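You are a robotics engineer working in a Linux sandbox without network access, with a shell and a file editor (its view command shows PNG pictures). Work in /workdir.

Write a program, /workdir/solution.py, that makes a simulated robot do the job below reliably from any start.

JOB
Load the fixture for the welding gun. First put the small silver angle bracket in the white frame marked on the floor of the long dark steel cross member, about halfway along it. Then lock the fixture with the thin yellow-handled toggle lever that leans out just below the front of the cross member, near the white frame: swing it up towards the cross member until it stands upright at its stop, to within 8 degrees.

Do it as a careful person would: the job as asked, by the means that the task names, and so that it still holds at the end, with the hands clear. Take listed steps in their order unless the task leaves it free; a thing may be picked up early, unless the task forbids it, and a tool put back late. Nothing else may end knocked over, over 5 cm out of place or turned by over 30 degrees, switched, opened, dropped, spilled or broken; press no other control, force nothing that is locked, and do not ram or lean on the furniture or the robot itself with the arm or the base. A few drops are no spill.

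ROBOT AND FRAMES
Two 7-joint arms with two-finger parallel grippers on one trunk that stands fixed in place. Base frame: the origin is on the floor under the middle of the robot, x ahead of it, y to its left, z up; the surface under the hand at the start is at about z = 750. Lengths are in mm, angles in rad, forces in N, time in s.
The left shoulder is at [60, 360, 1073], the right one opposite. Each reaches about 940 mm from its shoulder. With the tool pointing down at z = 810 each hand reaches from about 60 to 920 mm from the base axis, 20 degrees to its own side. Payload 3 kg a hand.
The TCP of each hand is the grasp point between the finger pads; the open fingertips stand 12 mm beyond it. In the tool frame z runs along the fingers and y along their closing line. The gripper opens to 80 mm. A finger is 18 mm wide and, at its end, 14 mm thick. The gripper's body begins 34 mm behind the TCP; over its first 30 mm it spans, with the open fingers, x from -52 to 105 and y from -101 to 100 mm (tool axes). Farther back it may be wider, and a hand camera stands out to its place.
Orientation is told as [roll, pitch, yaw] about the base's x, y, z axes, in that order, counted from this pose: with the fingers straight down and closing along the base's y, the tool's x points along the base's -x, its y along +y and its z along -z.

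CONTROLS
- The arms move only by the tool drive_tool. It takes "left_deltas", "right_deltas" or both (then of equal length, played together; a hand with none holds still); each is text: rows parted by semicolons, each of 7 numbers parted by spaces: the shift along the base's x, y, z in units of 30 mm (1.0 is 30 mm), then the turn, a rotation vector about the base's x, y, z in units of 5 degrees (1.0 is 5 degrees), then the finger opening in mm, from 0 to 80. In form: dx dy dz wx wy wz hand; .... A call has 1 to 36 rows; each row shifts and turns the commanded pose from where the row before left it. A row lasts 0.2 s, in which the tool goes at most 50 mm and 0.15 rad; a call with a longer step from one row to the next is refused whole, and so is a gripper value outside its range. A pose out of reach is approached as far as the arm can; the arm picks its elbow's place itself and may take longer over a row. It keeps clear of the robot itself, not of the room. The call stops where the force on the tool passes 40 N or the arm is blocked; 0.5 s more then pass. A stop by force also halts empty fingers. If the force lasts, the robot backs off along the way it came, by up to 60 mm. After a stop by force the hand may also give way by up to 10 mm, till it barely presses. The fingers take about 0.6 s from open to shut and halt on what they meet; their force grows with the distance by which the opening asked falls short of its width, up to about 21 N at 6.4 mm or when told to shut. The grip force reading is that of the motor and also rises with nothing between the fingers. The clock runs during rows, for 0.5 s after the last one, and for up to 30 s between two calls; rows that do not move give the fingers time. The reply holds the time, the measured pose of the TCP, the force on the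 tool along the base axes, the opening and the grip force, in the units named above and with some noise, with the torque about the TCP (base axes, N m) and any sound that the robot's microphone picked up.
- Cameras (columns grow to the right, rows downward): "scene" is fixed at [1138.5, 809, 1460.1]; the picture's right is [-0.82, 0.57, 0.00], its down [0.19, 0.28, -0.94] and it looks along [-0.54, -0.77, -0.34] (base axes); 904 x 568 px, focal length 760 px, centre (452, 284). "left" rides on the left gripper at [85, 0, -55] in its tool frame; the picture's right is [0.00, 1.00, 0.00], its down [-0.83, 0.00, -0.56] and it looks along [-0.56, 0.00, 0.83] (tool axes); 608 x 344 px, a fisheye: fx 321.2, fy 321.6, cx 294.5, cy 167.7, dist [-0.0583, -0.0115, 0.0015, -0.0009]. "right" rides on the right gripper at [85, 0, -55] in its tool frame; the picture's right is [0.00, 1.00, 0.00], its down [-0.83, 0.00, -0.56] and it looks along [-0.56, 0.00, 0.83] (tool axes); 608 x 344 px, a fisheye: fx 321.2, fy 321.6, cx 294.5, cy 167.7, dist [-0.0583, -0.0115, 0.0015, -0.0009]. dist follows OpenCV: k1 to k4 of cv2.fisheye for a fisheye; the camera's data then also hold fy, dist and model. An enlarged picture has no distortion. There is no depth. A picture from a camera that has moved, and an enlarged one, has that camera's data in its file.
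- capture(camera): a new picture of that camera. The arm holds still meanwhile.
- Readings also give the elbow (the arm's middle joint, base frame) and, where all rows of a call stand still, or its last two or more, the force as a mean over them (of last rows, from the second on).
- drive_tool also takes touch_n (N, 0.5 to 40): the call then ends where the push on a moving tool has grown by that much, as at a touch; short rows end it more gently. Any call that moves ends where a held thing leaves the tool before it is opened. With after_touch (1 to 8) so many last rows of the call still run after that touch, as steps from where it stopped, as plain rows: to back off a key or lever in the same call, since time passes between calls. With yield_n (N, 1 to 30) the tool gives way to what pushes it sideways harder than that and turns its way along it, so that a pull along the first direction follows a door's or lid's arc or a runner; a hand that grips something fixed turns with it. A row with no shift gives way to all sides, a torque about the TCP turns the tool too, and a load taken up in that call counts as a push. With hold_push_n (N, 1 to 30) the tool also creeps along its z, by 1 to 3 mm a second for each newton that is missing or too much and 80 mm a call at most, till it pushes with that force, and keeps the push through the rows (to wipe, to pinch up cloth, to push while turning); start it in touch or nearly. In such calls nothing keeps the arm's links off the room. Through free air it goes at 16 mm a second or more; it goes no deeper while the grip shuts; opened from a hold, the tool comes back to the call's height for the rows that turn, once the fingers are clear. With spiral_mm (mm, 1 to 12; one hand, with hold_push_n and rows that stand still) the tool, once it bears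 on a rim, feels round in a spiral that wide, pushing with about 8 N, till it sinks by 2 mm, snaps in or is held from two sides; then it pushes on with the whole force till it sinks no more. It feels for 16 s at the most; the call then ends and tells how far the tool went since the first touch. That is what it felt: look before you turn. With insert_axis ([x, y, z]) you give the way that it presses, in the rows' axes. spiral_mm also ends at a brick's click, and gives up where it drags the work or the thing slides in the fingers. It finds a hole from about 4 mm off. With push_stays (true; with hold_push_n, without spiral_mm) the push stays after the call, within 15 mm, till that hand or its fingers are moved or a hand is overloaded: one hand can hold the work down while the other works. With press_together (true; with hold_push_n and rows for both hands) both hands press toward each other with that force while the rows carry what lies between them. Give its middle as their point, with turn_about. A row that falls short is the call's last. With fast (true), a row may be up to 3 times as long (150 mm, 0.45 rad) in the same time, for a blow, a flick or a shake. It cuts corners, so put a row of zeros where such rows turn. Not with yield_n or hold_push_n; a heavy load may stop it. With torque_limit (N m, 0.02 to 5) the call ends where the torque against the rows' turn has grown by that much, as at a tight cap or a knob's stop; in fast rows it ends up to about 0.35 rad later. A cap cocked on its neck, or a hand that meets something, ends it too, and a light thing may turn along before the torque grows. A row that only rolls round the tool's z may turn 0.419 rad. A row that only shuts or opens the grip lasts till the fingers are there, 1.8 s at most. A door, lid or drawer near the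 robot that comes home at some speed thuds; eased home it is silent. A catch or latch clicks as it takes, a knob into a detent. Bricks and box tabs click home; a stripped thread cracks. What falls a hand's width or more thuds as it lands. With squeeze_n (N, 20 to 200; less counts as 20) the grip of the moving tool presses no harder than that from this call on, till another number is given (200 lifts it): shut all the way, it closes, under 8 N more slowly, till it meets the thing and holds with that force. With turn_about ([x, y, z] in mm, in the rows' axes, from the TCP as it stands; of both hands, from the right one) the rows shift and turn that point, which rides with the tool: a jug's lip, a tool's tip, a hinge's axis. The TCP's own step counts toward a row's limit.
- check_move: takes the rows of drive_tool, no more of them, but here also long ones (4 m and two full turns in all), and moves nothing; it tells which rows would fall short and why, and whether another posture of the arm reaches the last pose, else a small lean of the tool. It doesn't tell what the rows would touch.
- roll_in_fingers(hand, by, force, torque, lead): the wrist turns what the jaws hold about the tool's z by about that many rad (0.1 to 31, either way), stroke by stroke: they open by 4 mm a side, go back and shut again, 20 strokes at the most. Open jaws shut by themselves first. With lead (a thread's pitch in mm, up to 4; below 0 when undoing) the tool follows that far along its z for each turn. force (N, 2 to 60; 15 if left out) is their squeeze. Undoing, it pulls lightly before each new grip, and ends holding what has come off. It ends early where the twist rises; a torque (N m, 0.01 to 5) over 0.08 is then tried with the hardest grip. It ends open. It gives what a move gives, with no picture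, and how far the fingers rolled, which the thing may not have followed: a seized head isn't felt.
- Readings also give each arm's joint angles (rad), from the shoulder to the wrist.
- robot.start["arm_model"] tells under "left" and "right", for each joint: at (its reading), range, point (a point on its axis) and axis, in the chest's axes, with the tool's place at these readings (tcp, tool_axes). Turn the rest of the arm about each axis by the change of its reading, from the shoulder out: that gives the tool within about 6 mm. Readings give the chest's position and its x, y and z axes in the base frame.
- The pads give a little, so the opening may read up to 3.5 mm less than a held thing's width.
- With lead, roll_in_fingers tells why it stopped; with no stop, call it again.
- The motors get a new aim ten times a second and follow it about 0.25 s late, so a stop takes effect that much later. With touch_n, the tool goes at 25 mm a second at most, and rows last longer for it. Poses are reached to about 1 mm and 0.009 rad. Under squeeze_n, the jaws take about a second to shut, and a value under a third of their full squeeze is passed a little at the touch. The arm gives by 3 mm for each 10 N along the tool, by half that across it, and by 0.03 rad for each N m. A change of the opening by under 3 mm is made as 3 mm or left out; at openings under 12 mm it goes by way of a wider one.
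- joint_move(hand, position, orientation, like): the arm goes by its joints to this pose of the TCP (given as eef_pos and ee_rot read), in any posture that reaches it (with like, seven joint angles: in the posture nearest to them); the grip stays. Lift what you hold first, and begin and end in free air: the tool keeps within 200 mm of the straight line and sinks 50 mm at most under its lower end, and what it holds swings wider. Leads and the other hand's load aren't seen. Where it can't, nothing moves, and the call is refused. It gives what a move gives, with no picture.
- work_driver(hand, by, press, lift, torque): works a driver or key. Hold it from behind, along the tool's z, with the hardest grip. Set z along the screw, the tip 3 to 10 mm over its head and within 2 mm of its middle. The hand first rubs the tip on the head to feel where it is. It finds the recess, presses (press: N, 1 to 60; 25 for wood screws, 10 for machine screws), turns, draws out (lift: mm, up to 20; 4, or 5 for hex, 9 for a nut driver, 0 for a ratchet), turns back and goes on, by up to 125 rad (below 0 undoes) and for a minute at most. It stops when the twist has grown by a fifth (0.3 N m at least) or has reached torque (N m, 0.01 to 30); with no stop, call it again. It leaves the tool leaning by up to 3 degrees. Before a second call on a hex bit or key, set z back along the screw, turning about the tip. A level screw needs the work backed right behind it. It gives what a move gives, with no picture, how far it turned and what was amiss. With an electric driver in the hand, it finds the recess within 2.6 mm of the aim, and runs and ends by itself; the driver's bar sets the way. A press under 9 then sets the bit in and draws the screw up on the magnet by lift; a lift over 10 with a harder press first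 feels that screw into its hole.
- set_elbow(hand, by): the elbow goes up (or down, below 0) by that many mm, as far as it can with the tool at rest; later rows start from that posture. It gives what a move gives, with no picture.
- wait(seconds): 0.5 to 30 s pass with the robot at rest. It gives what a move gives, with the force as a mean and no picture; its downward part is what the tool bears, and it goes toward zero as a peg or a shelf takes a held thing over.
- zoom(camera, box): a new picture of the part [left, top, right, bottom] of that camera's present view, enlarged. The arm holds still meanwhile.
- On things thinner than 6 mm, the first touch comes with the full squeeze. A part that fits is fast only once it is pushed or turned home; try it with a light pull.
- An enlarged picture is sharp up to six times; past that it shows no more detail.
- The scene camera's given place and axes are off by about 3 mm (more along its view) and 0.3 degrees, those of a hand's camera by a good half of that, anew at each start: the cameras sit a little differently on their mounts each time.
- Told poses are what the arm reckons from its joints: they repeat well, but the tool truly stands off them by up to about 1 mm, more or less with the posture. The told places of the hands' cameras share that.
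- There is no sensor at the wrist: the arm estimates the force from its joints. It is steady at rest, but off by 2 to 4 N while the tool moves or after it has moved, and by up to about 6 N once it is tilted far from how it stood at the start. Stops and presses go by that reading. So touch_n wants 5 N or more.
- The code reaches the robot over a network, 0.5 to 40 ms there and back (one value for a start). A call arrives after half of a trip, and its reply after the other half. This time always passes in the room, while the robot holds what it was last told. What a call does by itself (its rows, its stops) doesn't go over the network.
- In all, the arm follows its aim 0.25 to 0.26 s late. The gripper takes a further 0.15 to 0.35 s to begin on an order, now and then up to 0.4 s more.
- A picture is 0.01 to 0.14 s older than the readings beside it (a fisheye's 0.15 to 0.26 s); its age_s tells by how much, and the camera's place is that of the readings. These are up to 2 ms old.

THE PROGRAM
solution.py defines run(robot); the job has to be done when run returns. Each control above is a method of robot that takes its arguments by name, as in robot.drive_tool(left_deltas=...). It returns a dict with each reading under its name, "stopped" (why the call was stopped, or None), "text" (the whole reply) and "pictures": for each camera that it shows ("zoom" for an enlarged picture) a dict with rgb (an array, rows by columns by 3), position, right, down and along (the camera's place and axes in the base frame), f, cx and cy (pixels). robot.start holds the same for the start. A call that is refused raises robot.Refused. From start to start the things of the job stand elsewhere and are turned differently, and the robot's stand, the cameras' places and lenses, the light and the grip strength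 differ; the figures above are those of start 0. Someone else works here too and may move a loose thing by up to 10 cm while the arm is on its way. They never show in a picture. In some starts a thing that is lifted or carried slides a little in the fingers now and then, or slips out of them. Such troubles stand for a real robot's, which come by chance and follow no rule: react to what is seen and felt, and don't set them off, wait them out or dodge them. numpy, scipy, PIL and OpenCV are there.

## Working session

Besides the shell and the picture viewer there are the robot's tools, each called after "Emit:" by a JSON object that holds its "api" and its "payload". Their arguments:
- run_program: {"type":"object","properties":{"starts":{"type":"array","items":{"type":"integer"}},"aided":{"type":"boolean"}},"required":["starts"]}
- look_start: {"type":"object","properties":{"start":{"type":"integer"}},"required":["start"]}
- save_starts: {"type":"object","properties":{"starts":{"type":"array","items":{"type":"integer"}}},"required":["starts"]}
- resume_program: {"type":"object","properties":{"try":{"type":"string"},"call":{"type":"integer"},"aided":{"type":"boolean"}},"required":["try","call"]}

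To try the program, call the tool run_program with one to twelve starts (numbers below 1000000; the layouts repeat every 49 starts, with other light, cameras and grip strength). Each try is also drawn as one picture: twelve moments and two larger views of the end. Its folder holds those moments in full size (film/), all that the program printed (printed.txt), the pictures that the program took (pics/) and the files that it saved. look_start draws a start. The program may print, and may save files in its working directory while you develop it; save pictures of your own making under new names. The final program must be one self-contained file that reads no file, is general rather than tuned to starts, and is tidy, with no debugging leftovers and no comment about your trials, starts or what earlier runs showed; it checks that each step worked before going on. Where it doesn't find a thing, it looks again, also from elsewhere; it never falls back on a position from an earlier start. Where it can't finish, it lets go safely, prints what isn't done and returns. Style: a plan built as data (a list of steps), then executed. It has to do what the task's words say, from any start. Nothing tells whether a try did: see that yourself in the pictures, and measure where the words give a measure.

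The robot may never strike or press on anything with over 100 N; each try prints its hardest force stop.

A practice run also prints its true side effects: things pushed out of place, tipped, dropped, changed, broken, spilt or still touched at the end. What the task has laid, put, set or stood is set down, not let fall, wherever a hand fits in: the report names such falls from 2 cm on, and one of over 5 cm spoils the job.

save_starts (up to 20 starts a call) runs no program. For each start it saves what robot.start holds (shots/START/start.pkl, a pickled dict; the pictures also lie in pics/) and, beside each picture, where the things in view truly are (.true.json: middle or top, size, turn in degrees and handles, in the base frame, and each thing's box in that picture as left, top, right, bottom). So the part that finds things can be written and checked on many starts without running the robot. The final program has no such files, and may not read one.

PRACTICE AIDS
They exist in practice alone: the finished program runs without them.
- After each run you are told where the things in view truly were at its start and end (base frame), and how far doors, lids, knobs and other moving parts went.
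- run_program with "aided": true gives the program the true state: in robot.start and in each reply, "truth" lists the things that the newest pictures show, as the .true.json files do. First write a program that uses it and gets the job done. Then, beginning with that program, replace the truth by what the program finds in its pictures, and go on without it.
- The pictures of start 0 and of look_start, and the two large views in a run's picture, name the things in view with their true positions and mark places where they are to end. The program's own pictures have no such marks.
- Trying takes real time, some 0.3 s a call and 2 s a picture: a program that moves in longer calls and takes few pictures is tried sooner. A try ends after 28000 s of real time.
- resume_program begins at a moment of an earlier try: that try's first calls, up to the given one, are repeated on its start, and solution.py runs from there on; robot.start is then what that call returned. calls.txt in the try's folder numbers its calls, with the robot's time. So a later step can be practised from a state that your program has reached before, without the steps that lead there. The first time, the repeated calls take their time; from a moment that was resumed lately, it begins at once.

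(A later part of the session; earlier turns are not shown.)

Emit:
{"api": "run_program", "payload": {"starts": [3001,3056,3111,3166,3221,3276,3331,3386,3441,3496,3551,3606]}}

```text
start 3001: the program ran to its end; ended at 160 s after 95 calls; force stops 0; side effects: none; picture: runs/041_start3001/film.png
truly, at the start (base frame, mm): reinforcing bracket middle [320.0, -66.0, 775.0], turned -90.0 degrees; white frame in the cross member top [970.0, 220.0, 1043.0], turned -90.0 degrees; yellow toggle lever middle [779.0, 116.0, 992.0], turned to 60.0 degrees (shut 0.0, open 60.0)
truly, at the end (base frame, mm): reinforcing bracket middle [971.0, 220.0, 1065.0], turned -90.0 degrees; white frame in the cross member top [970.0, 220.0, 1043.0], turned -90.0 degrees; yellow toggle lever middle [826.0, 116.0, 993.0], turned to -0.1 degrees (shut 0.0, open 60.0); steel cross member middle [970.0, 200.0, 1070.0], turned -90.0 degrees; worn electrode cap middle [530.0, 65.0, 761.0], turned -90.0 degrees; worn electrode cap middle [550.0, 20.0, 761.0], turned -90.0 degrees
truly, parts that move: yellow toggle lever turns from 0 (shut) to 60 (open) degrees: 60 at the start, -0.1 to 60 on the way, -0.1 at the end; green weld button slides from 0 (shut) to 4 (open) mm: -0 at the start, -0 to -0 on the way, -0 at the end; white jaw button slides from 0 (shut) to 4 (open) mm: -0 at the start, -0 to -0 on the way, -0 at the end; inner left clamp arm turns from -3 (shut) to 100 (open) degrees: -0.4 at the start, -0.4 to -0.4 on the way, -0.4 at the end; clamp switch turns from 0 (shut) to 60 (open) degrees: 0 at the start, 0 to 0 on the way, 0 at the end; blue reset button slides from 0 (shut) to 4 (open) mm: -0 at the start, -0 to -0 on the way, -0 at the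 end; weld switch turns from 0 (shut) to 60 (open) degrees: 0 at the start, 0 to 0 on the way, 0 at the end; zero count button slides from 0 (shut) to 4 (open) mm: -0 at the start, -0 to -0 on the way, -0 at the end
Could not pick up the bracket: the bracket slipped in or out of the fingers
The bracket is in the white frame and the lever is locked.

start 3056: the program ran to its end; ended at 115 s after 67 calls; force stops 0; side effects: none; picture: runs/041_start3056/film.png
truly, at the start (base frame, mm): reinforcing bracket middle [354.0, 100.0, 775.0], turned -90.0 degrees; white frame in the cross member top [970.0, 220.0, 1043.0], turned -90.0 degrees; yellow toggle lever middle [779.0, 116.0, 992.0], turned to 60.0 degrees (shut 0.0, open 60.0)
truly, at the end (base frame, mm): reinforcing bracket middle [970.0, 220.0, 1065.0], turned -90.0 degrees; white frame in the cross member top [970.0, 220.0, 1043.0], turned -90.0 degrees; yellow toggle lever middle [826.0, 116.0, 993.0], turned to -0.1 degrees (shut 0.0, open 60.0); steel cross member middle [970.0, 200.0, 1070.0], turned -90.0 degrees; worn electrode cap middle [530.0, 65.0, 761.0], turned -90.0 degrees; worn electrode cap middle [550.0, 20.0, 761.0], turned -90.0 degrees
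truly, parts that move: yellow toggle lever turns from 0 (shut) to 60 (open) degrees: 60 at the start, -0.1 to 60 on the way, -0.1 at the end; green weld button slides from 0 (shut) to 4 (open) mm: -0 at the start, -0 to -0 on the way, -0 at the end; inner left clamp arm turns from -3 (shut) to 100 (open) degrees: -0.4 at the start, -0.4 to -0.4 on the way, -0.4 at the end; upper electrode arm turns from -11 (shut) to 4 (open) degrees: 0 at the start, 0 to 0 on the way, 0 at the end; inner right clamp arm turns from -3 (shut) to 100 (open) degrees: -0.4 at the start, -0.4 to -0.4 on the way, -0.4 at the end; outer left clamp arm turns from -3 (shut) to 100 (open) degrees: -0.4 at the start, -0.4 to -0.4 on the way, -0.4 at the end
The bracket is in the white frame and the lever is locked.

start 3111: the program ran to its end; ended at 115 s after 68 calls; force stops 0; side effects: none; picture: runs/041_start3111/film.png
truly, at the start (base frame, mm): reinforcing bracket middle [320.0, 168.0, 775.0], turned -90.0 degrees; white frame in the cross member top [970.0, 220.0, 1043.0], turned -90.0 degrees; yellow toggle lever middle [779.0, 116.0, 992.0], turned to 60.0 degrees (shut 0.0, open 60.0)
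truly, at the end (base frame, mm): reinforcing bracket middle [970.0, 220.0, 1065.0], turned -90.0 degrees; white frame in the cross member top [970.0, 220.0, 1043.0], turned -90.0 degrees; yellow toggle lever middle [826.0, 116.0, 993.0], turned to -0.1 degrees (shut 0.0, open 60.0); steel cross member middle [970.0, 200.0, 1070.0], turned -90.0 degrees; worn electrode cap middle [530.0, 65.0, 761.0], turned -90.0 degrees; worn electrode cap middle [550.0, 20.0, 761.0], turned -90.0 degrees
truly, parts that move: yellow toggle lever turns from 0 (shut) to 60 (open) degrees: 60 at the start, -0.1 to 60 on the way, -0.1 at the end; green weld button slides from 0 (shut) to 4 (open) mm: -0 at the start, -0 to -0 on the way, -0 at the end; white jaw button slides from 0 (shut) to 4 (open) mm: -0 at the start, -0 to -0 on the way, -0 at the end; inner left clamp arm turns from -3 (shut) to 100 (open) degrees: -0.4 at the start, -0.4 to -0.4 on the way, -0.4 at the end; upper electrode arm turns from -11 (shut) to 4 (open) degrees: 0 at the start, 0 to 0 on the way, 0 at the end; inner right clamp arm turns from -3 (shut) to 100 (open) degrees: -0.4 at the start, -0.4 to -0.4 on the way, -0.4 at the end; outer left clamp arm turns from -3 (shut) to 100 (open) degrees: -0.4 at the start, -0.4 to -0.4 on the way, -0.4 at the end
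The bracket is in the white frame and the lever is locked.

start 3166: the program ran to its end; ended at 406 s after 149 calls; force stops 0; side effects: none; picture: runs/041_start3166/film.png
truly, at the start (base frame, mm): reinforcing bracket middle [320.0, 11.0, 775.0], turned -90.0 degrees; white frame in the cross member top [970.0, 220.0, 1043.0], turned -90.0 degrees; yellow toggle lever middle [779.0, 116.0, 992.0], turned to 60.0 degrees (shut 0.0, open 60.0)
truly, at the end (base frame, mm): reinforcing bracket middle [960.0, 220.0, 1065.0], turned -90.0 degrees; white frame in the cross member top [970.0, 220.0, 1043.0], turned -90.0 degrees; yellow toggle lever middle [779.0, 116.0, 992.0], turned to 60.0 degrees (shut 0.0, open 60.0)
truly, parts that move: yellow toggle lever turns from 0 (shut) to 60 (open) degrees: 60 at the start, 60 to 60 on the way, 60 at the end; inner left clamp arm turns from -3 (shut) to 100 (open) degrees: -0.4 at the start, -0.4 to -0.4 on the way, -0.4 at the end; clamp switch turns from 0 (shut) to 60 (open) degrees: 0 at the start, 0 to 0 on the way, 0 at the end; blue reset button slides from 0 (shut) to 4 (open) mm: -0 at the start, -0 to -0 on the way, -0 at the end; upper electrode arm turns from -11 (shut) to 4 (open) degrees: 0 at the start, 0 to 0 on the way, 0 at the end; inner right clamp arm turns from -3 (shut) to 100 (open) degrees: -0.4 at the start, -0.4 to -0.4 on the way, -0.4 at the end; outer left clamp arm turns from -3 (shut) to 100 (open) degrees: -0.4 at the start, -0.4 to -0.4 on the way, -0.4 at the end
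Could not set the bracket in the white frame: the bracket slipped in or out of the fingers
Could not pick up the bracket: the hand cannot get at the bracket
Could not pick up the bracket: the hand cannot get at the bracket
Could not pick up the bracket: the hand cannot get at the bracket
Could not pick up the bracket: the hand cannot get at the bracket
Could not pick up the bracket: the hand cannot get at the bracket
Could not pick up the bracket: the hand cannot get at the bracket
Could not pick up the bracket: the fingers met something on their way down to the bracket
Not done: pick up the bracket; carry the bracket to the cross member; set the bracket in the white frame; see that the bracket sits in the frame; find the lever; swing the lever upright; see that the lever stands upright; take the hands clear

start 3221: the program ran to its end; ended at 127 s after 73 calls; force stops 0; side effects: none; picture: runs/041_start3221/film.png
truly, at the start (base frame, mm): reinforcing bracket middle [320.0, 269.0, 775.0], turned -90.0 degrees; white frame in the cross member top [970.0, 420.0, 1043.0], turned -90.0 degrees; yellow toggle lever middle [779.0, 316.0, 992.0], turned to 60.0 degrees (shut 0.0, open 60.0)
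truly, at the end (base frame, mm): reinforcing bracket middle [970.0, 420.0, 1065.0], turned -90.0 degrees; white frame in the cross member top [970.0, 420.0, 1043.0], turned -90.0 degrees; yellow toggle lever middle [826.0, 316.0, 993.0], turned to -0.1 degrees (shut 0.0, open 60.0); worn electrode cap middle [530.0, 265.0, 761.0], turned -90.0 degrees; steel cross member middle [970.0, 400.0, 1070.0], turned -90.0 degrees; worn electrode cap middle [550.0, 220.0, 761.0], turned -90.0 degrees
truly, parts that move: yellow toggle lever turns from 0 (shut) to 60 (open) degrees: 60 at the start, -0.1 to 60 on the way, -0.1 at the end; inner right clamp arm turns from -3 (shut) to 100 (open) degrees: -0.4 at the start, -0.4 to -0.4 on the way, -0.4 at the end; clamp switch turns from 0 (shut) to 60 (open) degrees: 0 at the start, 0 to 0 on the way, 0 at the end; blue reset button slides from 0 (shut) to 4 (open) mm: -0 at the start, -0 to -0 on the way, -0 at the end; inner left clamp arm turns from -3 (shut) to 100 (open) degrees: -0.4 at the start, -0.4 to -0.4 on the way, -0.4 at the end; upper electrode arm turns from -11 (shut) to 4 (open) degrees: 0 at the start, 0 to 0 on the way, 0 at the end; outer left clamp arm turns from -3 (shut) to 100 (open) degrees: -0.4 at the start, -0.4 to -0.4 on the way, -0.4 at the end
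The bracket is in the white frame and the lever is locked.

start 3276: the program ran to its end; ended at 116 s after 68 calls; force stops 0; side effects: none; picture: runs/041_start3276/film.png
truly, at the start (base frame, mm): reinforcing bracket middle [320.0, 160.0, 775.0], turned -90.0 degrees; white frame in the cross member top [970.0, 220.0, 1043.0], turned -90.0 degrees; yellow toggle lever middle [779.0, 116.0, 992.0], turned to 60.0 degrees (shut 0.0, open 60.0)
truly, at the end (base frame, mm): reinforcing bracket middle [970.0, 221.0, 1065.0], turned -90.0 degrees; white frame in the cross member top [970.0, 220.0, 1043.0], turned -90.0 degrees; yellow toggle lever middle [826.0, 116.0, 993.0], turned to -0.1 degrees (shut 0.0, open 60.0); steel cross member middle [970.0, 200.0, 1070.0], turned -90.0 degrees; worn electrode cap middle [530.0, 65.0, 761.0], turned -90.0 degrees; worn electrode cap middle [550.0, 20.0, 761.0], turned -90.0 degrees
truly, parts that move: yellow toggle lever turns from 0 (shut) to 60 (open) degrees: 60 at the start, -0.1 to 60 on the way, -0.1 at the end; green weld button slides from 0 (shut) to 4 (open) mm: -0 at the start, -0 to -0 on the way, -0 at the end; inner left clamp arm turns from -3 (shut) to 100 (open) degrees: -0.4 at the start, -0.4 to -0.4 on the way, -0.4 at the end; upper electrode arm turns from -11 (shut) to 4 (open) degrees: 0 at the start, 0 to 0 on the way, 0 at the end; inner right clamp arm turns from -3 (shut) to 100 (open) degrees: -0.4 at the start, -0.4 to -0.4 on the way, -0.4 at the end; outer left clamp arm turns from -3 (shut) to 100 (open) degrees: -0.4 at the start, -0.4 to -0.4 on the way, -0.4 at the end
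The bracket is in the white frame and the lever is locked.

start 3331: the program ran to its end; ended at 147 s after 87 calls; force stops 0; side effects: none; picture: runs/041_start3331/film.png
truly, at the start (base frame, mm): reinforcing bracket middle [320.0, -53.0, 775.0], turned -90.0 degrees; white frame in the cross member top [970.0, 220.0, 1043.0], turned -90.0 degrees; yellow toggle lever middle [779.0, 116.0, 992.0], turned to 60.0 degrees (shut 0.0, open 60.0)
truly, at the end (base frame, mm): reinforcing bracket middle [969.0, 221.0, 1065.0], turned -90.0 degrees; white frame in the cross member top [970.0, 220.0, 1043.0], turned -90.0 degrees; yellow toggle lever middle [826.0, 116.0, 993.0], turned to -0.1 degrees (shut 0.0, open 60.0); steel cross member middle [970.0, 200.0, 1070.0], turned -90.0 degrees; worn electrode cap middle [530.0, 65.0, 761.0], turned -90.0 degrees; worn electrode cap middle [550.0, 20.0, 761.0], turned -90.0 degrees
truly, parts that move: yellow toggle lever turns from 0 (shut) to 60 (open) degrees: 60 at the start, -0.1 to 60 on the way, -0.1 at the end; green weld button slides from 0 (shut) to 4 (open) mm: -0 at the start, -0 to -0 on the way, -0 at the end; inner left clamp arm turns from -3 (shut) to 100 (open) degrees: -0.4 at the start, -0.4 to -0.4 on the way, -0.4 at the end; clamp switch turns from 0 (shut) to 60 (open) degrees: 0 at the start, 0 to 0 on the way, 0 at the end; blue reset button slides from 0 (shut) to 4 (open) mm: -0 at the start, -0 to -0 on the way, -0 at the end; weld switch turns from 0 (shut) to 60 (open) degrees: 0 at the start, 0 to 0 on the way, 0 at the end; zero count button slides from 0 (shut) to 4 (open) mm: -0 at the start, -0 to -0 on the way, -0 at the end; program dial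 turns from 0 (shut) to 90 (open) degrees: 0 at the start, 0 to 0 on the way, 0 at the end
Could not pick up the bracket: the bracket is not where it was
The bracket is in the white frame and the lever is locked.

start 3386: the program ran to its end; ended at 783 s after 375 calls; force stops 0; side effects: none; picture: runs/041_start3386/film.png
truly, at the start (base frame, mm): reinforcing bracket middle [320.0, 27.0, 775.0], turned -90.0 degrees; white frame in the cross member top [970.0, 220.0, 1043.0], turned -90.0 degrees; yellow toggle lever middle [779.0, 116.0, 992.0], turned to 60.0 degrees (shut 0.0, open 60.0)
truly, at the end (base frame, mm): reinforcing bracket middle [965.0, 220.0, 1065.0], turned -90.0 degrees; white frame in the cross member top [970.0, 220.0, 1043.0], turned -90.0 degrees; yellow toggle lever middle [779.0, 116.0, 992.0], turned to 60.0 degrees (shut 0.0, open 60.0)
truly, parts that move: yellow toggle lever turns from 0 (shut) to 60 (open) degrees: 60 at the start, 60 to 60 on the way, 60 at the end; inner left clamp arm turns from -3 (shut) to 100 (open) degrees: -0.4 at the start, -0.4 to -0.4 on the way, -0.4 at the end; clamp switch turns from 0 (shut) to 60 (open) degrees: 0 at the start, 0 to 0 on the way, 0 at the end; blue reset button slides from 0 (shut) to 4 (open) mm: -0 at the start, -0 to -0 on the way, -0 at the end; upper electrode arm turns from -11 (shut) to 4 (open) degrees: 0 at the start, 0 to 0 on the way, 0 at the end; inner right clamp arm turns from -3 (shut) to 100 (open) degrees: -0.4 at the start, -0.4 to -0.4 on the way, -0.4 at the end; outer left clamp arm turns from -3 (shut) to 100 (open) degrees: -0.4 at the start, -0.4 to -0.4 on the way, -0.4 at the end
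Could not pick up the bracket: the bracket slipped in or out of the fingers
Could not pick up the bracket: the bracket slipped in or out of the fingers
Could not pick up the bracket: the bracket slipped in or out of the fingers
Could not pick up the bracket: the bracket slipped in or out of the fingers
Could not pick up the bracket: the bracket slipped in or out of the fingers
Could not pick up the bracket: the bracket slipped in or out of the fingers
Could not pick up the bracket: the bracket slipped in or out of the fingers
Could not see that the bracket sits in the frame: the bracket does not sit in the frame
Could not pick up the bracket: the hand cannot get at the bracket
Could not pick up the bracket: the hand cannot get at the bracket
Could not pick up the bracket: the hand cannot get at the bracket
Could not pick up the bracket: the hand cannot get at the bracket
Could not pick up the bracket: the hand cannot get at the bracket
Could not pick up the bracket: the hand cannot get at the bracket
Could not pick up the bracket: the hand cannot get at the bracket
Not done: pick up the bracket; carry the bracket to the cross member; set the bracket in the white frame; see that the bracket sits in the frame; find the lever; swing the lever upright; see that the lever stands upright; take the hands clear

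start 3441: the program ran to its end; ended at 255 s after 153 calls; force stops 0; side effects: none; picture: runs/041_start3441/film.png
truly, at the start (base frame, mm): reinforcing bracket middle [379.0, 100.0, 775.0], turned -90.0 degrees; white frame in the cross member top [970.0, 220.0, 1043.0], turned -90.0 degrees; yellow toggle lever middle [779.0, 116.0, 992.0], turned to 60.0 degrees (shut 0.0, open 60.0)
truly, at the end (base frame, mm): reinforcing bracket middle [970.0, 220.0, 1065.0], turned -90.0 degrees; white frame in the cross member top [970.0, 220.0, 1043.0], turned -90.0 degrees; yellow toggle lever middle [826.0, 116.0, 993.0], turned to -0.1 degrees (shut 0.0, open 60.0); steel cross member middle [970.0, 200.0, 1070.0], turned -90.0 degrees; worn electrode cap middle [530.0, 65.0, 761.0], turned -90.0 degrees; worn electrode cap middle [550.0, 20.0, 761.0], turned -90.0 degrees
truly, parts that move: yellow toggle lever turns from 0 (shut) to 60 (open) degrees: 60 at the start, -0.1 to 60 on the way, -0.1 at the end; green weld button slides from 0 (shut) to 4 (open) mm: -0 at the start, -0 to -0 on the way, -0 at the end; white jaw button slides from 0 (shut) to 4 (open) mm: -0 at the start, -0 to -0 on the way, -0 at the end; inner left clamp arm turns from -3 (shut) to 100 (open) degrees: -0.4 at the start, -0.4 to -0.4 on the way, -0.4 at the end; upper electrode arm turns from -11 (shut) to 4 (open) degrees: 0 at the start, 0 to 0 on the way, 0 at the end; inner right clamp arm turns from -3 (shut) to 100 (open) degrees: -0.4 at the start, -0.4 to -0.4 on the way, -0.4 at the end; outer left clamp arm turns from -3 (shut) to 100 (open) degrees: -0.4 at the start, -0.4 to -0.4 on the way, -0.4 at the end
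Could not pick up the bracket: the bracket slipped in or out of the fingers
Could not pick up the bracket: the bracket slipped in or out of the fingers
Could not pick up the bracket: the bracket slipped in or out of the fingers
The bracket is in the white frame and the lever is locked.

start 3496: the program ran to its end; ended at 415 s after 235 calls; force stops 0; side effects: none; picture: runs/041_start3496/film.png
truly, at the start (base frame, mm): reinforcing bracket middle [320.0, 292.0, 775.0], turned -90.0 degrees; white frame in the cross member top [970.0, 320.0, 1043.0], turned -90.0 degrees; yellow toggle lever middle [779.0, 216.0, 992.0], turned to 60.0 degrees (shut 0.0, open 60.0)
truly, at the end (base frame, mm): reinforcing bracket middle [967.0, 321.0, 1065.0], turned -90.0 degrees; yellow toggle lever middle [826.0, 216.0, 993.0], turned to -0.1 degrees (shut 0.0, open 60.0); steel cross member middle [970.0, 300.0, 1070.0], turned -90.0 degrees; worn electrode cap middle [530.0, 165.0, 761.0], turned -90.0 degrees; worn electrode cap middle [550.0, 120.0, 761.0], turned -90.0 degrees
truly, parts that move: yellow toggle lever turns from 0 (shut) to 60 (open) degrees: 60 at the start, -0.1 to 60 on the way, -0.1 at the end; green weld button slides from 0 (shut) to 4 (open) mm: -0 at the start, -0 to -0 on the way, -0 at the end; white jaw button slides from 0 (shut) to 4 (open) mm: -0 at the start, -0 to -0 on the way, -0 at the end; inner left clamp arm turns from -3 (shut) to 100 (open) degrees: -0.4 at the start, -0.4 to -0.4 on the way, -0.4 at the end; upper electrode arm turns from -11 (shut) to 4 (open) degrees: 0 at the start, 0 to 0 on the way, 0 at the end; inner right clamp arm turns from -3 (shut) to 100 (open) degrees: -0.4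 at the start, -0.4 to -0.4 on the way, -0.4 at the end; outer left clamp arm turns from -3 (shut) to 100 (open) degrees: -0.4 at the start, -0.4 to -0.4 on the way, -0.4 at the end
Could not pick up the bracket: the bracket slipped in or out of the fingers
Could not pick up the bracket: the bracket slipped in or out of the fingers
Could not pick up the bracket: the bracket slipped in or out of the fingers
Could not pick up the bracket: the bracket slipped in or out of the fingers
Could not pick up the bracket: the bracket slipped in or out of the fingers
The bracket is in the white frame and the lever is locked.

start 3551: the program ran to its end; ended at 117 s after 67 calls; force stops 1, the hardest at 40 N; side effects: none; picture: runs/041_start3551/film.png
truly, at the start (base frame, mm): reinforcing bracket middle [320.0, -53.0, 775.0], turned -90.0 degrees; white frame in the cross member top [970.0, 170.0, 1043.0], turned -90.0 degrees; yellow toggle lever middle [779.0, 66.0, 992.0], turned to 60.0 degrees (shut 0.0, open 60.0)
truly, at the end (base frame, mm): reinforcing bracket middle [969.0, 171.0, 1065.0], turned -90.0 degrees; white frame in the cross member top [970.0, 170.0, 1043.0], turned -90.0 degrees; yellow toggle lever middle [826.0, 66.0, 993.0], turned to -0.1 degrees (shut 0.0, open 60.0); steel cross member middle [970.0, 150.0, 1070.0], turned -90.0 degrees; worn electrode cap middle [530.0, 15.0, 761.0], turned -90.0 degrees
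truly, parts that move: yellow toggle lever turns from 0 (shut) to 60 (open) degrees: 60 at the start, -0.1 to 60 on the way, -0.1 at the end; green weld button slides from 0 (shut) to 4 (open) mm: -0 at the start, -0 to -0 on the way, -0 at the end; white jaw button slides from 0 (shut) to 4 (open) mm: -0 at the start, -0 to -0 on the way, -0 at the end; inner left clamp arm turns from -3 (shut) to 100 (open) degrees: -0.4 at the start, -0.4 to -0.4 on the way, -0.4 at the end; clamp switch turns from 0 (shut) to 60 (open) degrees: 0 at the start, 0 to 0 on the way, 0 at the end; blue reset button slides from 0 (shut) to 4 (open) mm: -0 at the start, -0 to -0 on the way, -0 at the end; upper electrode arm turns from -11 (shut) to 4 (open) degrees: 0 at the start, 0 to 0 on the way, 0 at the end; inner right clamp arm turns from -3 (shut) to 100 (open) degrees: -0.4 at the start, -0.4 to -0.4 on the way, -0.4 at the end
The bracket is in the white frame and the lever is locked.

start 3606: the program ran to its end; ended at 165 s after 100 calls; force stops 0; side effects: none; picture: runs/041_start3606/film.png
truly, at the start (base frame, mm): reinforcing bracket middle [351.0, 100.0, 775.0], turned -90.0 degrees; white frame in the cross member top [970.0, 220.0, 1043.0], turned -90.0 degrees; yellow toggle lever middle [779.0, 116.0, 992.0], turned to 60.0 degrees (shut 0.0, open 60.0)
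truly, at the end (base frame, mm): reinforcing bracket middle [970.0, 221.0, 1065.0], turned -90.0 degrees; white frame in the cross member top [970.0, 220.0, 1043.0], turned -90.0 degrees; yellow toggle lever middle [826.0, 116.0, 993.0], turned to -0.1 degrees (shut 0.0, open 60.0); steel cross member middle [970.0, 200.0, 1070.0], turned -90.0 degrees; worn electrode cap middle [530.0, 65.0, 761.0], turned -90.0 degrees; worn electrode cap middle [550.0, 20.0, 761.0], turned -90.0 degrees
truly, parts that move: yellow toggle lever turns from 0 (shut) to 60 (open) degrees: 60 at the start, -0.1 to 60 on the way, -0.1 at the end; green weld button slides from 0 (shut) to 4 (open) mm: -0 at the start, -0 to -0 on the way, -0 at the end; white jaw button slides from 0 (shut) to 4 (open) mm: -0 at the start, -0 to -0 on the way, -0 at the end; inner left clamp arm turns from -3 (shut) to 100 (open) degrees: -0.4 at the start, -0.4 to -0.4 on the way, -0.4 at the end; upper electrode arm turns from -11 (shut) to 4 (open) degrees: 0 at the start, 0 to 0 on the way, 0 at the end; inner right clamp arm turns from -3 (shut) to 100 (open) degrees: -0.4 at the start, -0.4 to -0.4 on the way, -0.4 at the end; outer left clamp arm turns from -3 (shut) to 100 (open) degrees: -0.4 at the start, -0.4 to -0.4 on the way, -0.4 at the end
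Could not pick up the bracket: the bracket slipped in or out of the fingers
The bracket is in the white frame and the lever is locked.
```

View /workdir/runs/041_start3166/film.png

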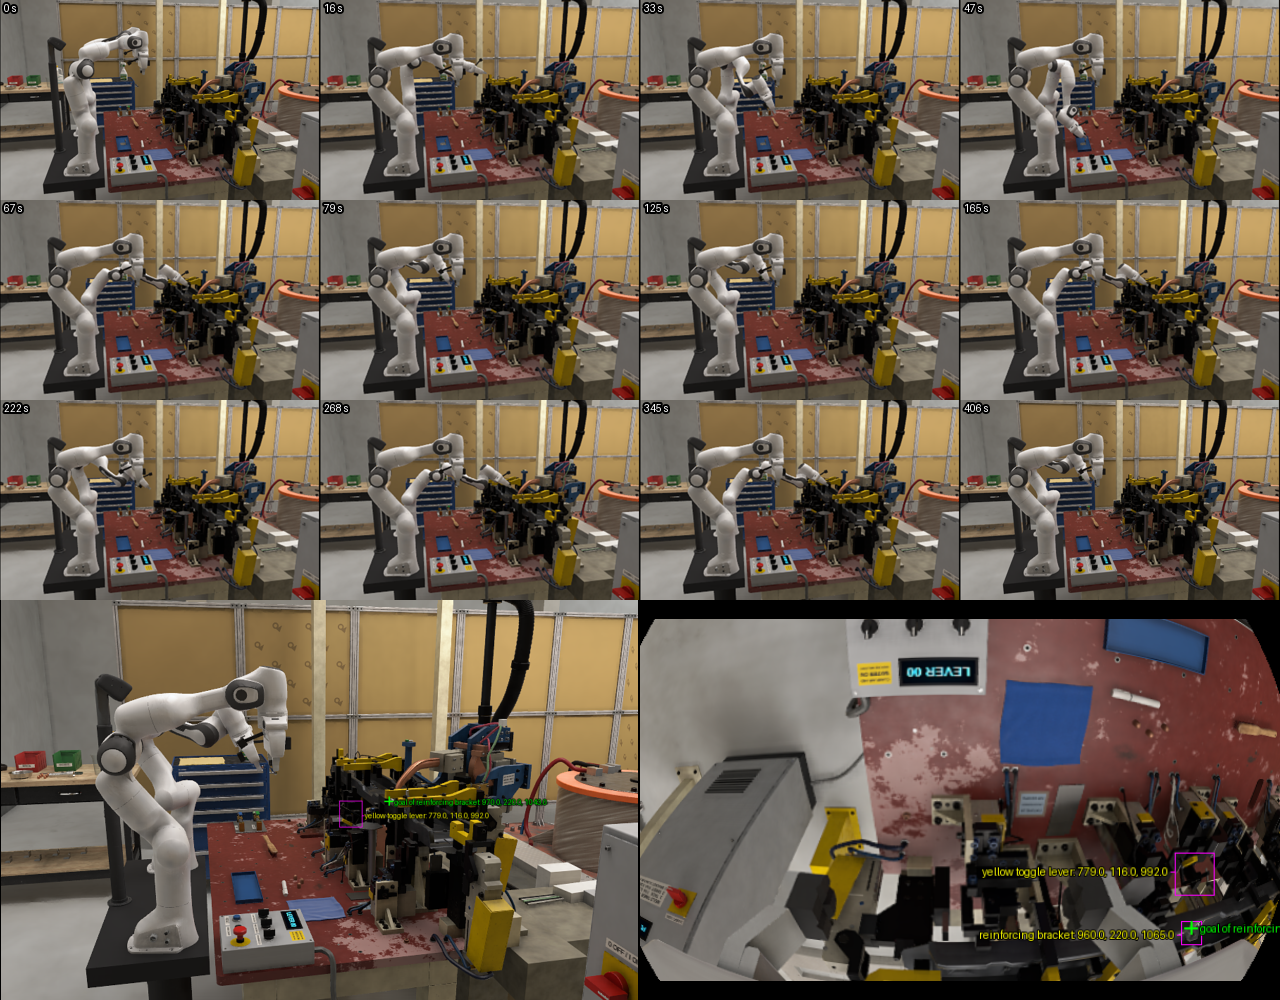

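```bash
cd /workdir && cat src/a_core.py src/b_models.py src/f_grips.py
```

```text
"""Load the welding fixture: set the angle bracket in the white frame, then lock the toggle lever.

Lengths are in mm and angles in degrees. A pose is a 4 x 4 matrix in the base frame.
"""
from collections import deque, namedtuple
from functools import lru_cache, partial

import cv2
import numpy as np
from scipy.spatial.transform import Rotation

# ---------------------------------------------------------------- geometry

X, Y, Z = np.eye(3)
EDGE_SPACING = 2.5


def shift(x=0.0, y=0.0, z=0.0):
    pose = np.eye(4)
    pose[:3, 3] = x, y, z
    return pose


def turn(axis, angle):
    pose = np.eye(4)
    pose[:3, :3] = Rotation.from_rotvec(np.radians(angle) * np.asarray(axis, float)).as_matrix()
    return pose


def at(point, pose):
    """The pose with its origin put at the point."""
    pose = pose.copy()
    pose[:3, 3] = point
    return pose


def carry(pose, points):
    return np.asarray(points, float) @ pose[:3, :3].T + pose[:3, 3]


def inverse(pose):
    return np.linalg.inv(pose)


def heading(pose):
    return np.degrees(np.arctan2(-pose[0, 1], pose[1, 1]))


def gap(a, b):
    """Distance and angle between two poses."""
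    angle = Rotation.from_matrix(a[:3, :3] @ b[:3, :3].T).magnitude()
    return np.linalg.norm(a[:3, 3] - b[:3, 3]), np.degrees(angle)


def unit(v):
    return v / (np.linalg.norm(v, axis=-1, keepdims=True) + 1e-9)


class Shape:
    """Convex prisms and painted lines, with points spread along their edges."""

    def __init__(self, prisms=(), lines=()):
        self.solids, edges = [], list(lines)
        for base, rise in prisms:
            base, rise = np.array(base, float), np.array(rise, float)
            ahead = np.roll(base, -1, axis=0)
            edges += [*zip(base, ahead), *zip(base + rise, ahead + rise), *zip(base, base + rise)]
            normals = unit(np.vstack([np.cross(ahead - base, rise), rise, rise]))
            anchors = np.vstack([base, base[0], base[0] + rise])
            normals *= np.sign(np.sum(normals * (anchors - base.mean(0) - rise / 2), 1))[:, None]
            self.solids.append((normals, np.sum(normals * anchors, 1)))
        self.corners = np.array(edges, float).reshape(-1, 3)
        points, steps = [], []
        for a, b in np.array(edges, float):
            n = int(round(np.linalg.norm(b - a) / EDGE_SPACING))
            if n > 1:
                points += [a + (b - a) * (i + 0.5) / n for i in range(n)]
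                steps += [(b - a) / n] * n
        self.points, self.steps = np.array(points), np.array(steps)

    def hides(self, points, eye):
        """Which points lie behind a solid as seen from the eye, all in the shape's own frame."""
        hidden = np.zeros(len(points), bool)
        for normals, offsets in self.solids:
            rate = (eye - points) @ normals.T + 1e-9
            crossing = (offsets - 0.1 - points @ normals.T) / rate
            enter = np.where(rate < 0, crossing, 0).max(1)
            hidden |= enter < np.where(rate > 0, crossing, 1).min(1)
        return hidden

    def contains(self, points):
        return any(np.all(points @ normals.T < offsets, axis=1).any() for normals, offsets in self.solids)


def box(xs, ys, zs):
    base = [(xs[0], ys[0]), (xs[1], ys[0]), (xs[1], ys[1]), (xs[0], ys[1])]
    return [(x, y, zs[0]) for x, y in base], (0, 0, zs[1] - zs[0])


def loop(points):
    return list(zip(points, np.roll(points, -1, axis=0)))


def circle(radius, corners):
    angles = np.linspace(0, 2 * np.pi, corners, endpoint=False)
    return radius * np.c_[np.cos(angles), np.sin(angles)]


# ---------------------------------------------------------------- what the things look like

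TABLE_Z = 750.0

# The bracket's origin is the middle of its foot's underside; x runs from the toe to the upright.
FOOT = [(20.1, -25), (20.1, 25), (-16, 25), (-22, 19.3), (-22, -19.3), (-16, -25)]
UPRIGHT = [(-25, 0), (25, 0), (25, 34), (16, 44), (-16, 44), (-25, 34)]
BRACKET = Shape(
    prisms=[([(x, y, 0) for x, y in FOOT], 1.9 * Z),
            ([(20.1, y, z) for y, z in UPRIGHT], 1.9 * X),
            ([(20.1, y, 28 + z) for y, z in circle(7.5, 6)], -7 * X)],
    lines=[line for x in (13.1, 22) for line in loop([(x, y, 28 + z) for y, z in circle(4, 6)])])
BRACKET_MIDDLE = np.array([8.0, 0.0, 14.0])
RESTING = [np.eye(4), turn(Y, 90), turn(X, 90), turn(X, -90), turn(Y, -135)]
LEGS_SWAPPED = shift(22) @ turn(unit(Z - X), 180) @ shift(-22)

# The frame's origin is where the bracket's origin belongs; its thick bar marks the upright's side.
FRAME = Shape(lines=[line for outline in (
    [(-28, -31), (34, -31), (34, 31), (-28, 31)],
    [(-25.5, -28.5), (26.5, -28.5), (26.5, 28.5), (-25.5, 28.5)],
    *(circle(radius, 14) + (0, side) for radius in (11.2, 14) for side in (-50, 50)),
) for line in loop([(x, y, 0) for x, y in outline])])

# The lever's origin is its pivot; z runs along the handle and y along the pivot's axis.
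HANDLE = Shape([box((-5.5, 5.5), (-7.5, 7.5), (20, 68))])
LEVER_FROM_FRAME = np.array([-165.0, -105.0, -90.0])


def fixture_height(x, y):
    """Upper bound of the fixture in the frame's own axes: posts, clamps, then the member."""
    wall = np.where((y > -79) & (y < 51), 33.0, 49.0)
    floor = np.where((y > -135) & (y < 150), 0.0, 150.0)
    return np.select([x < -288, x < -258, x < -88, x < -70, x < 70], [-np.inf, -120.0, -20.0, wall, floor], 60.0)


DOWN = np.diag([-1.0, 1.0, -1.0, 1.0])
CAMERA_MOUNT = [box((20, 105), (-25, 25), (-75, -34)), box((-52, -20), (-17, 17), (-82, -46))]
WRIST = [box((-42, 42), (-42, 42), (-270, -110))]


@lru_cache(maxsize=None)
def hand_shape(opening, whole=True):
    """Fingers and palm in the tool's frame; whole adds the camera mount and the wrist."""
    parts = [box((-21, 21), (-101, 101), (-110, -34))]
    for side in (-1, 1):
        inner = opening / 2
        parts.append(box((-9, 9), (side * inner, side * (inner + 14)), (-12, 12)))
        link = [(inner, -12), (inner + 14, -8), (inner + 38, -34), (inner + 14, -34)]
        parts.append(([(-9, side * y, z) for y, z in link], 18 * X))
    return Shape(parts + (CAMERA_MOUNT + WRIST if whole else []))


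# ---------------------------------------------------------------- ways to hold the bracket

Grip = namedtuple("Grip", "tool width cost")
SPARE_OPENING = 22
UPRIGHT_SIDES = np.array([21.0, 0.0, 34.5])
CONTACTS = [(UPRIGHT_SIDES, Y, 50), ((-11, 0, 1), Y, 50), ((17, 0, 5), Y, 50),
            ((21, 20, 24), X, 2), ((21, -20, 24), X, 2)]


def make_grip(contact, attitude, width, depth):
    """The fingertips reach past the contact by the depth; the tool is given in the bracket's frame."""
    return Grip(at(contact, attitude) @ shift(z=depth - 12), width, 1.5 * (depth < 12) + 3 * (width < 10))


def placing_grip(tilt):
    """High on the upright's sides with the hand leaning back, so that it clears the member's wall."""
    return make_grip(UPRIGHT_SIDES, tool_pose((0, 0, 0), tilt), 50, 7)


@lru_cache(maxsize=None)
def all_grips():
    grips = [make_grip(contact, turn(axis, angle) @ turn(Z, spin + 90 * axis[0]) @ DOWN, width, depth)
             for contact, axis, width in CONTACTS
             for angle in range(0, 360, 10) for spin in (0, 180) for depth in (7, 12)]
    return [grip for grip in grips if not any(
        hand_shape(grip.width + spare).contains(carry(inverse(grip.tool), BRACKET.points))
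        for spare in (1, SPARE_OPENING))]


def on_its_toe(lean):
    """The bracket in the frame with its heel raised, set forward by what it slides back as it settles."""
    slide = 0.2 * lean
    return shift(slide - 22) @ turn(Y, -lean) @ shift(22)


# Attitudes to let the bracket go in, with their costs: it settles on its foot or, failing that, on its back.
RELEASES = [
    *((turn(Y, lean), cost) for lean, cost in ((0, 0), (14, 1), (24, 2), (30, 3.5), (-15, 1), (-30, 3), (-45, 8))),
    *((turn(X, lean), cost) for lean, cost in ((15, 1.5), (-15, 1.5), (28, 4), (-28, 4))),
    *((turn(Y, lean), cost) for lean, cost in ((-58, 12), (90, 9), (75, 10), (110, 11), (130, 14))),
]


def releases_for(grip):
    """Those of the attitudes at which the fingers point far enough down."""
    return [(attitude, cost) for attitude, cost in RELEASES if (attitude @ grip.tool)[2, 2] < -0.53]
```

```bash
cd /workdir && cat src/c_vision.py; cat last.sh p5.py
```

```text
# ---------------------------------------------------------------- fitting shapes to pictures

class View:
    """A picture with its camera, and the fingers that may hide something in it."""

    def __init__(self, picture, fingers=None):
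        self.rgb = np.ascontiguousarray(picture["rgb"])
        self.eye = np.array(picture["position"], float)
        self.axes = np.array([picture["right"], picture["down"], picture["along"]], float)
        self.focal = np.array([picture["f"], picture.get("fy", picture["f"])], float)
        self.centre = np.array([picture["cx"], picture["cy"]], float)
        self.fisheye = picture["dist"] if picture.get("model") == "fisheye" else None
        self.size = np.array(self.rgb.shape[1::-1])
        self.fingers = fingers
        self.heeded = np.ones(self.rgb.shape[:2], bool)
        self.grains = {}

    def project(self, points):
        local = (np.asarray(points, float) - self.eye) @ self.axes.T
        if self.fisheye is None:
            return self.centre + self.focal * local[..., :2] / np.maximum(local[..., 2:], 1e-3)
        angle = np.arctan2(np.linalg.norm(local[..., :2], axis=-1, keepdims=True), local[..., 2:])
        angle = np.minimum(angle, 1.4)
        bent = angle * (1 + sum(k * angle ** (2 * i + 2) for i, k in enumerate(self.fisheye)))
        return self.centre + self.focal * bent * unit(local[..., :2])

    def pixels_per_mm(self, point):
        return self.focal[0] / np.linalg.norm(np.asarray(point) - self.eye)

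    def sees(self, points):
        pixels = self.project(points)
        seen = np.all((pixels > 2) & (pixels < self.size - 3), axis=-1)
        if self.fingers:
            tool, shape = self.fingers
            seen &= ~shape.hides(carry(inverse(tool), points), carry(inverse(tool), self.eye))
        return seen

    def sample(self, image, pixels):
        return cv2.remap(image, pixels.astype(np.float32), None, cv2.INTER_LINEAR)

    def grain(self, blur):
        """Edge strength (0 to 1) and direction as a doubled angle, spread over blur pixels."""
        blur = 2 ** (round(2 * np.log2(blur)) / 2) if blur > 0.7 else 0
        if 0 not in self.grains:
            image = cv2.GaussianBlur(np.sqrt(self.rgb.astype(np.float32)), (0, 0), 0.9)
            gx, gy = cv2.Sobel(image, -1, 1, 0), cv2.Sobel(image, -1, 0, 1)
            energy = (gx * gx + gy * gy).sum(2)
            weak = 6 * np.median(energy) + 0.3
            around = cv2.dilate(energy, np.ones((3, 3)))
            field = np.dstack([(gx * gx - gy * gy).sum(2), 2 * (gx * gy).sum(2)])
            self.grains[0] = field * (self.heeded / (around + weak))[..., None]
        if blur not in self.grains:
            self.grains[blur] = cv2.GaussianBlur(self.grains[0], (0, 0), blur) * np.hypot(1, blur / 1.2)
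        return self.grains[blur]

    def edges(self, shape, pose, every=1):
        """The shape's visible edge points, their normals in the picture and their lengths in mm.

        Edges that fall together in the picture share their length.
        """
        points, steps = shape.points[::every], shape.steps[::every] @ pose[:3, :3].T
        shown = ~shape.hides(points, carry(inverse(pose), self.eye))
        points = carry(pose, points)
        shown &= self.sees(points)
        points, steps = points[shown], steps[shown]
        starts, ends = self.project([points, points + every * steps]) / self.pixels_per_mm(pose[:3, 3])
        lengths, tangents = np.linalg.norm(ends - starts, axis=1), unit(ends - starts)
        normals = tangents[:, ::-1] * (1, -1)
        along, across = (axes @ starts.T - np.sum(axes * starts, 1)[:, None] for axes in (tangents, normals))
        span = every * EDGE_SPACING
        near = np.clip(1 - np.abs(along) / span, 0, 1) * np.clip(1.3 - np.abs(across), 0, 1)
        crowding = (near * (np.abs(normals @ normals.T) > 0.9)) @ lengths / span
        return points, normals, lengths / np.maximum(crowding, 1)

    def support(self, pixels, normals, blur):
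        """How well the picture bears out edges with these normals, from 0 to 1."""
        if not pixels.size:
            return np.zeros(pixels.shape[:-1])
        field = self.sample(self.grain(blur), pixels)
        nx, ny = normals.T
        match = field[..., 0] * (nx * nx - ny * ny) + field[..., 1] * 2 * nx * ny
        return np.clip(match * np.clip(3 * match / (np.linalg.norm(field, axis=-1) + 1e-6) - 2, 0, 1), 0, 1)


Fit = namedtuple("Fit", "pose share score")
EXPECTED_SUPPORT = 0.35
ANY_WAY, LEVEL = (1, 1, 1, 1, 1, 1), (1, 1, 1, 0, 0, 1)
SHIFTING, SLIDING = (1, 1, 1, 0, 0, 0), (1, 1, 0, 0, 0, 1)


def best_of(fits):
    return max(fits, key=lambda fit: fit.score)


def rate(shape, pose, views):
    """The share of the shape's edges that the views bear out, and a score to rank poses by."""
    found = total = 0.0
    for view in views:
        points, normals, lengths = view.edges(shape, pose)
        offsets = np.array([-0.7, 0, 0.7])[:, None, None] * normals
        found += view.support(view.project(points) + offsets, normals, 0).max(0) @ lengths
        total += lengths.sum()
    return Fit(pose, found / max(total, 60), (found - EXPECTED_SUPPORT * total) / len(views))


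def refine(shape, pose, views, reach=4.0, free=ANY_WAY):
    """Pull the shape's edges onto those in the views. free: shifts along and turns about x, y, z."""
    free = np.array(free) * (1, 1, 1, 0.04, 0.04, 0.04)
    spread = np.linspace(-2, 2, 13)
    for width in np.geomspace(reach, 0.35, 12):
        pivot = carry(pose, shape.points.mean(0))
        normal, pull = 0.5 * np.eye(6), np.zeros(6)
        for view in views:
            points, normals, lengths = view.edges(shape, pose)
            scale = view.pixels_per_mm(pivot)
            pixels, offsets = view.project(points), spread * max(width * scale, 1.0)
            support = view.support(pixels + offsets[:, None, None] * normals, normals, width * scale / 4)
            belief = support ** 2 * np.exp(-spread ** 2 / 2)[:, None] + 1e-6
            errors = offsets @ belief / belief.sum(0) / scale
            weights = lengths * belief.max(0)
            moves = np.stack([np.sum((view.project(points + d) - pixels) * normals, 1) for d in (X, Y, Z)], 1)
            slopes = np.hstack([moves, np.cross(points - pivot, moves)]) * free / scale
            normal += slopes.T @ (slopes * weights[:, None])
            pull += slopes.T @ (weights * errors)
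        step = 1.3 * free * np.linalg.solve(normal, pull)
        pose = shift(*(pivot + step[:3])) @ turn(step[3:], np.degrees(1)) @ shift(*-pivot) @ pose
    return rate(shape, pose, views)


def search(shape, poses, views, extent, pitch=3.0, keep=24, free=ANY_WAY):
    """Slide each pose by up to the extent along x and y; refine the best and return the winner."""
    xs, ys = (np.arange(-half, half + 0.1, pitch) for half in extent)
    slides = np.array([(x, y, 0) for x in xs for y in ys])
    ranked = []
    for pose in poses:
        scores = np.zeros(len(slides))
        for view in views:
            points, normals, lengths = view.edges(shape, pose, every=2)
            blur = 0.5 * pitch * view.pixels_per_mm(pose[:3, 3])
            support = view.support(view.project(slides[:, None] + points), normals, blur)
            scores += (support - EXPECTED_SUPPORT) @ lengths
        ranked.append((scores.max(), shift(*slides[scores.argmax()]) @ pose))
    ranked = [pose for _, pose in sorted(ranked, key=lambda entry: -entry[0])]
    # A wide reach pulls in a rough guess; a short one keeps a good guess off the edges of things close by.
    best = best_of([*(refine(shape, pose, views, 1.3 * pitch, free) for pose in ranked[:keep]),
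                    *(refine(shape, pose, views, 0.5 * pitch, free) for pose in ranked[:keep // 3])])
    return best_of([best, refine(shape, best.pose, views, 2.0, free)])
#!/bin/bash
# last.sh RUN [maxlines] [grep -v pattern]
for d in $(ls -d runs/$1_*); do echo "== $d"; grep -v -E "${3:-^$}" $d/log.txt | cut -c1-175 | head -${2:-30}; done

def run(robot):
    robot = _Spy(robot)
    try: _stress(robot)
    except Exception: _log(traceback.format_exc()); raise
    finally: pickle.dump(_S['views'], open('views.pkl', 'wb'))
def _things(job):
    job.go_up(job.survey_pose()); r = job.arm.robot.capture(camera=job.arm.side)
    return [t for t in r['truth'] if 'centre' in t and t['centre'][2] < 800]
def _moved(a, b):
    out = []
    for t in a:
        if t['name'].startswith('reinf'): continue
        c = [u for u in b if u['name'] == t['name']]
        if c:
            d = min(np.linalg.norm(np.subtract(u['centre'], t['centre'])) for u in c)
            if d > 4: out.append('%s %.0f' % (t['name'], d))
    return out
def _stress(robot, N=5):
    job = Job(robot); rng = np.random.default_rng(int(abs(robot.start['left_eef_pos'][0] * 10)) + SEED)
    job.find_frame(); arm = job.arm; s = arm.sign; before = _things(job)
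    for cycle in range(N + 1):
        land = _tb(); t0 = _S['t']; troubles = []
        for tries in range(12):
            trouble = attempt(job, Job.fetch_bracket, robot.Refused)
            if not trouble: break
            troubles.append('slip' if 'slipped' in str(trouble) else str(trouble).split(': ')[-1][:30]); attempt(job, Job.put_aside, robot.Refused)
            if len([t for t in troubles if t != 'slip']) > 1: break
        after = _things(job)
        _log('##', cycle, land, 'FAILED' if trouble else 'ok', '%.0fs' % (_S['t'] - t0), troubles, _moved(before, after))
        if trouble or cycle == N: return
        if not job.holding(): before = after; continue
        d = X * 0.3; here = tool_pose((rng.uniform(585, 625), job.frame[1, 3] + rng.uniform(-90, 30), rng.uniform(960, 1150)), 42, 180 + rng.choice([0, 0, 25, -25]))
        arm.steer(job.gate_pose(), here)
        arm.asked = 72.0
        arm.drive(arm.rows([shift(*(100 * d)) @ here], 35, 8) + arm.still(6)); job.grip = None
        job.bracket = arm.pose @ job.held
        _log('   drop at', _tool(arm.pose)); _S['truth'].pop('reinforcing bracket', None)
        before = _things(job)
SEED = 2
```

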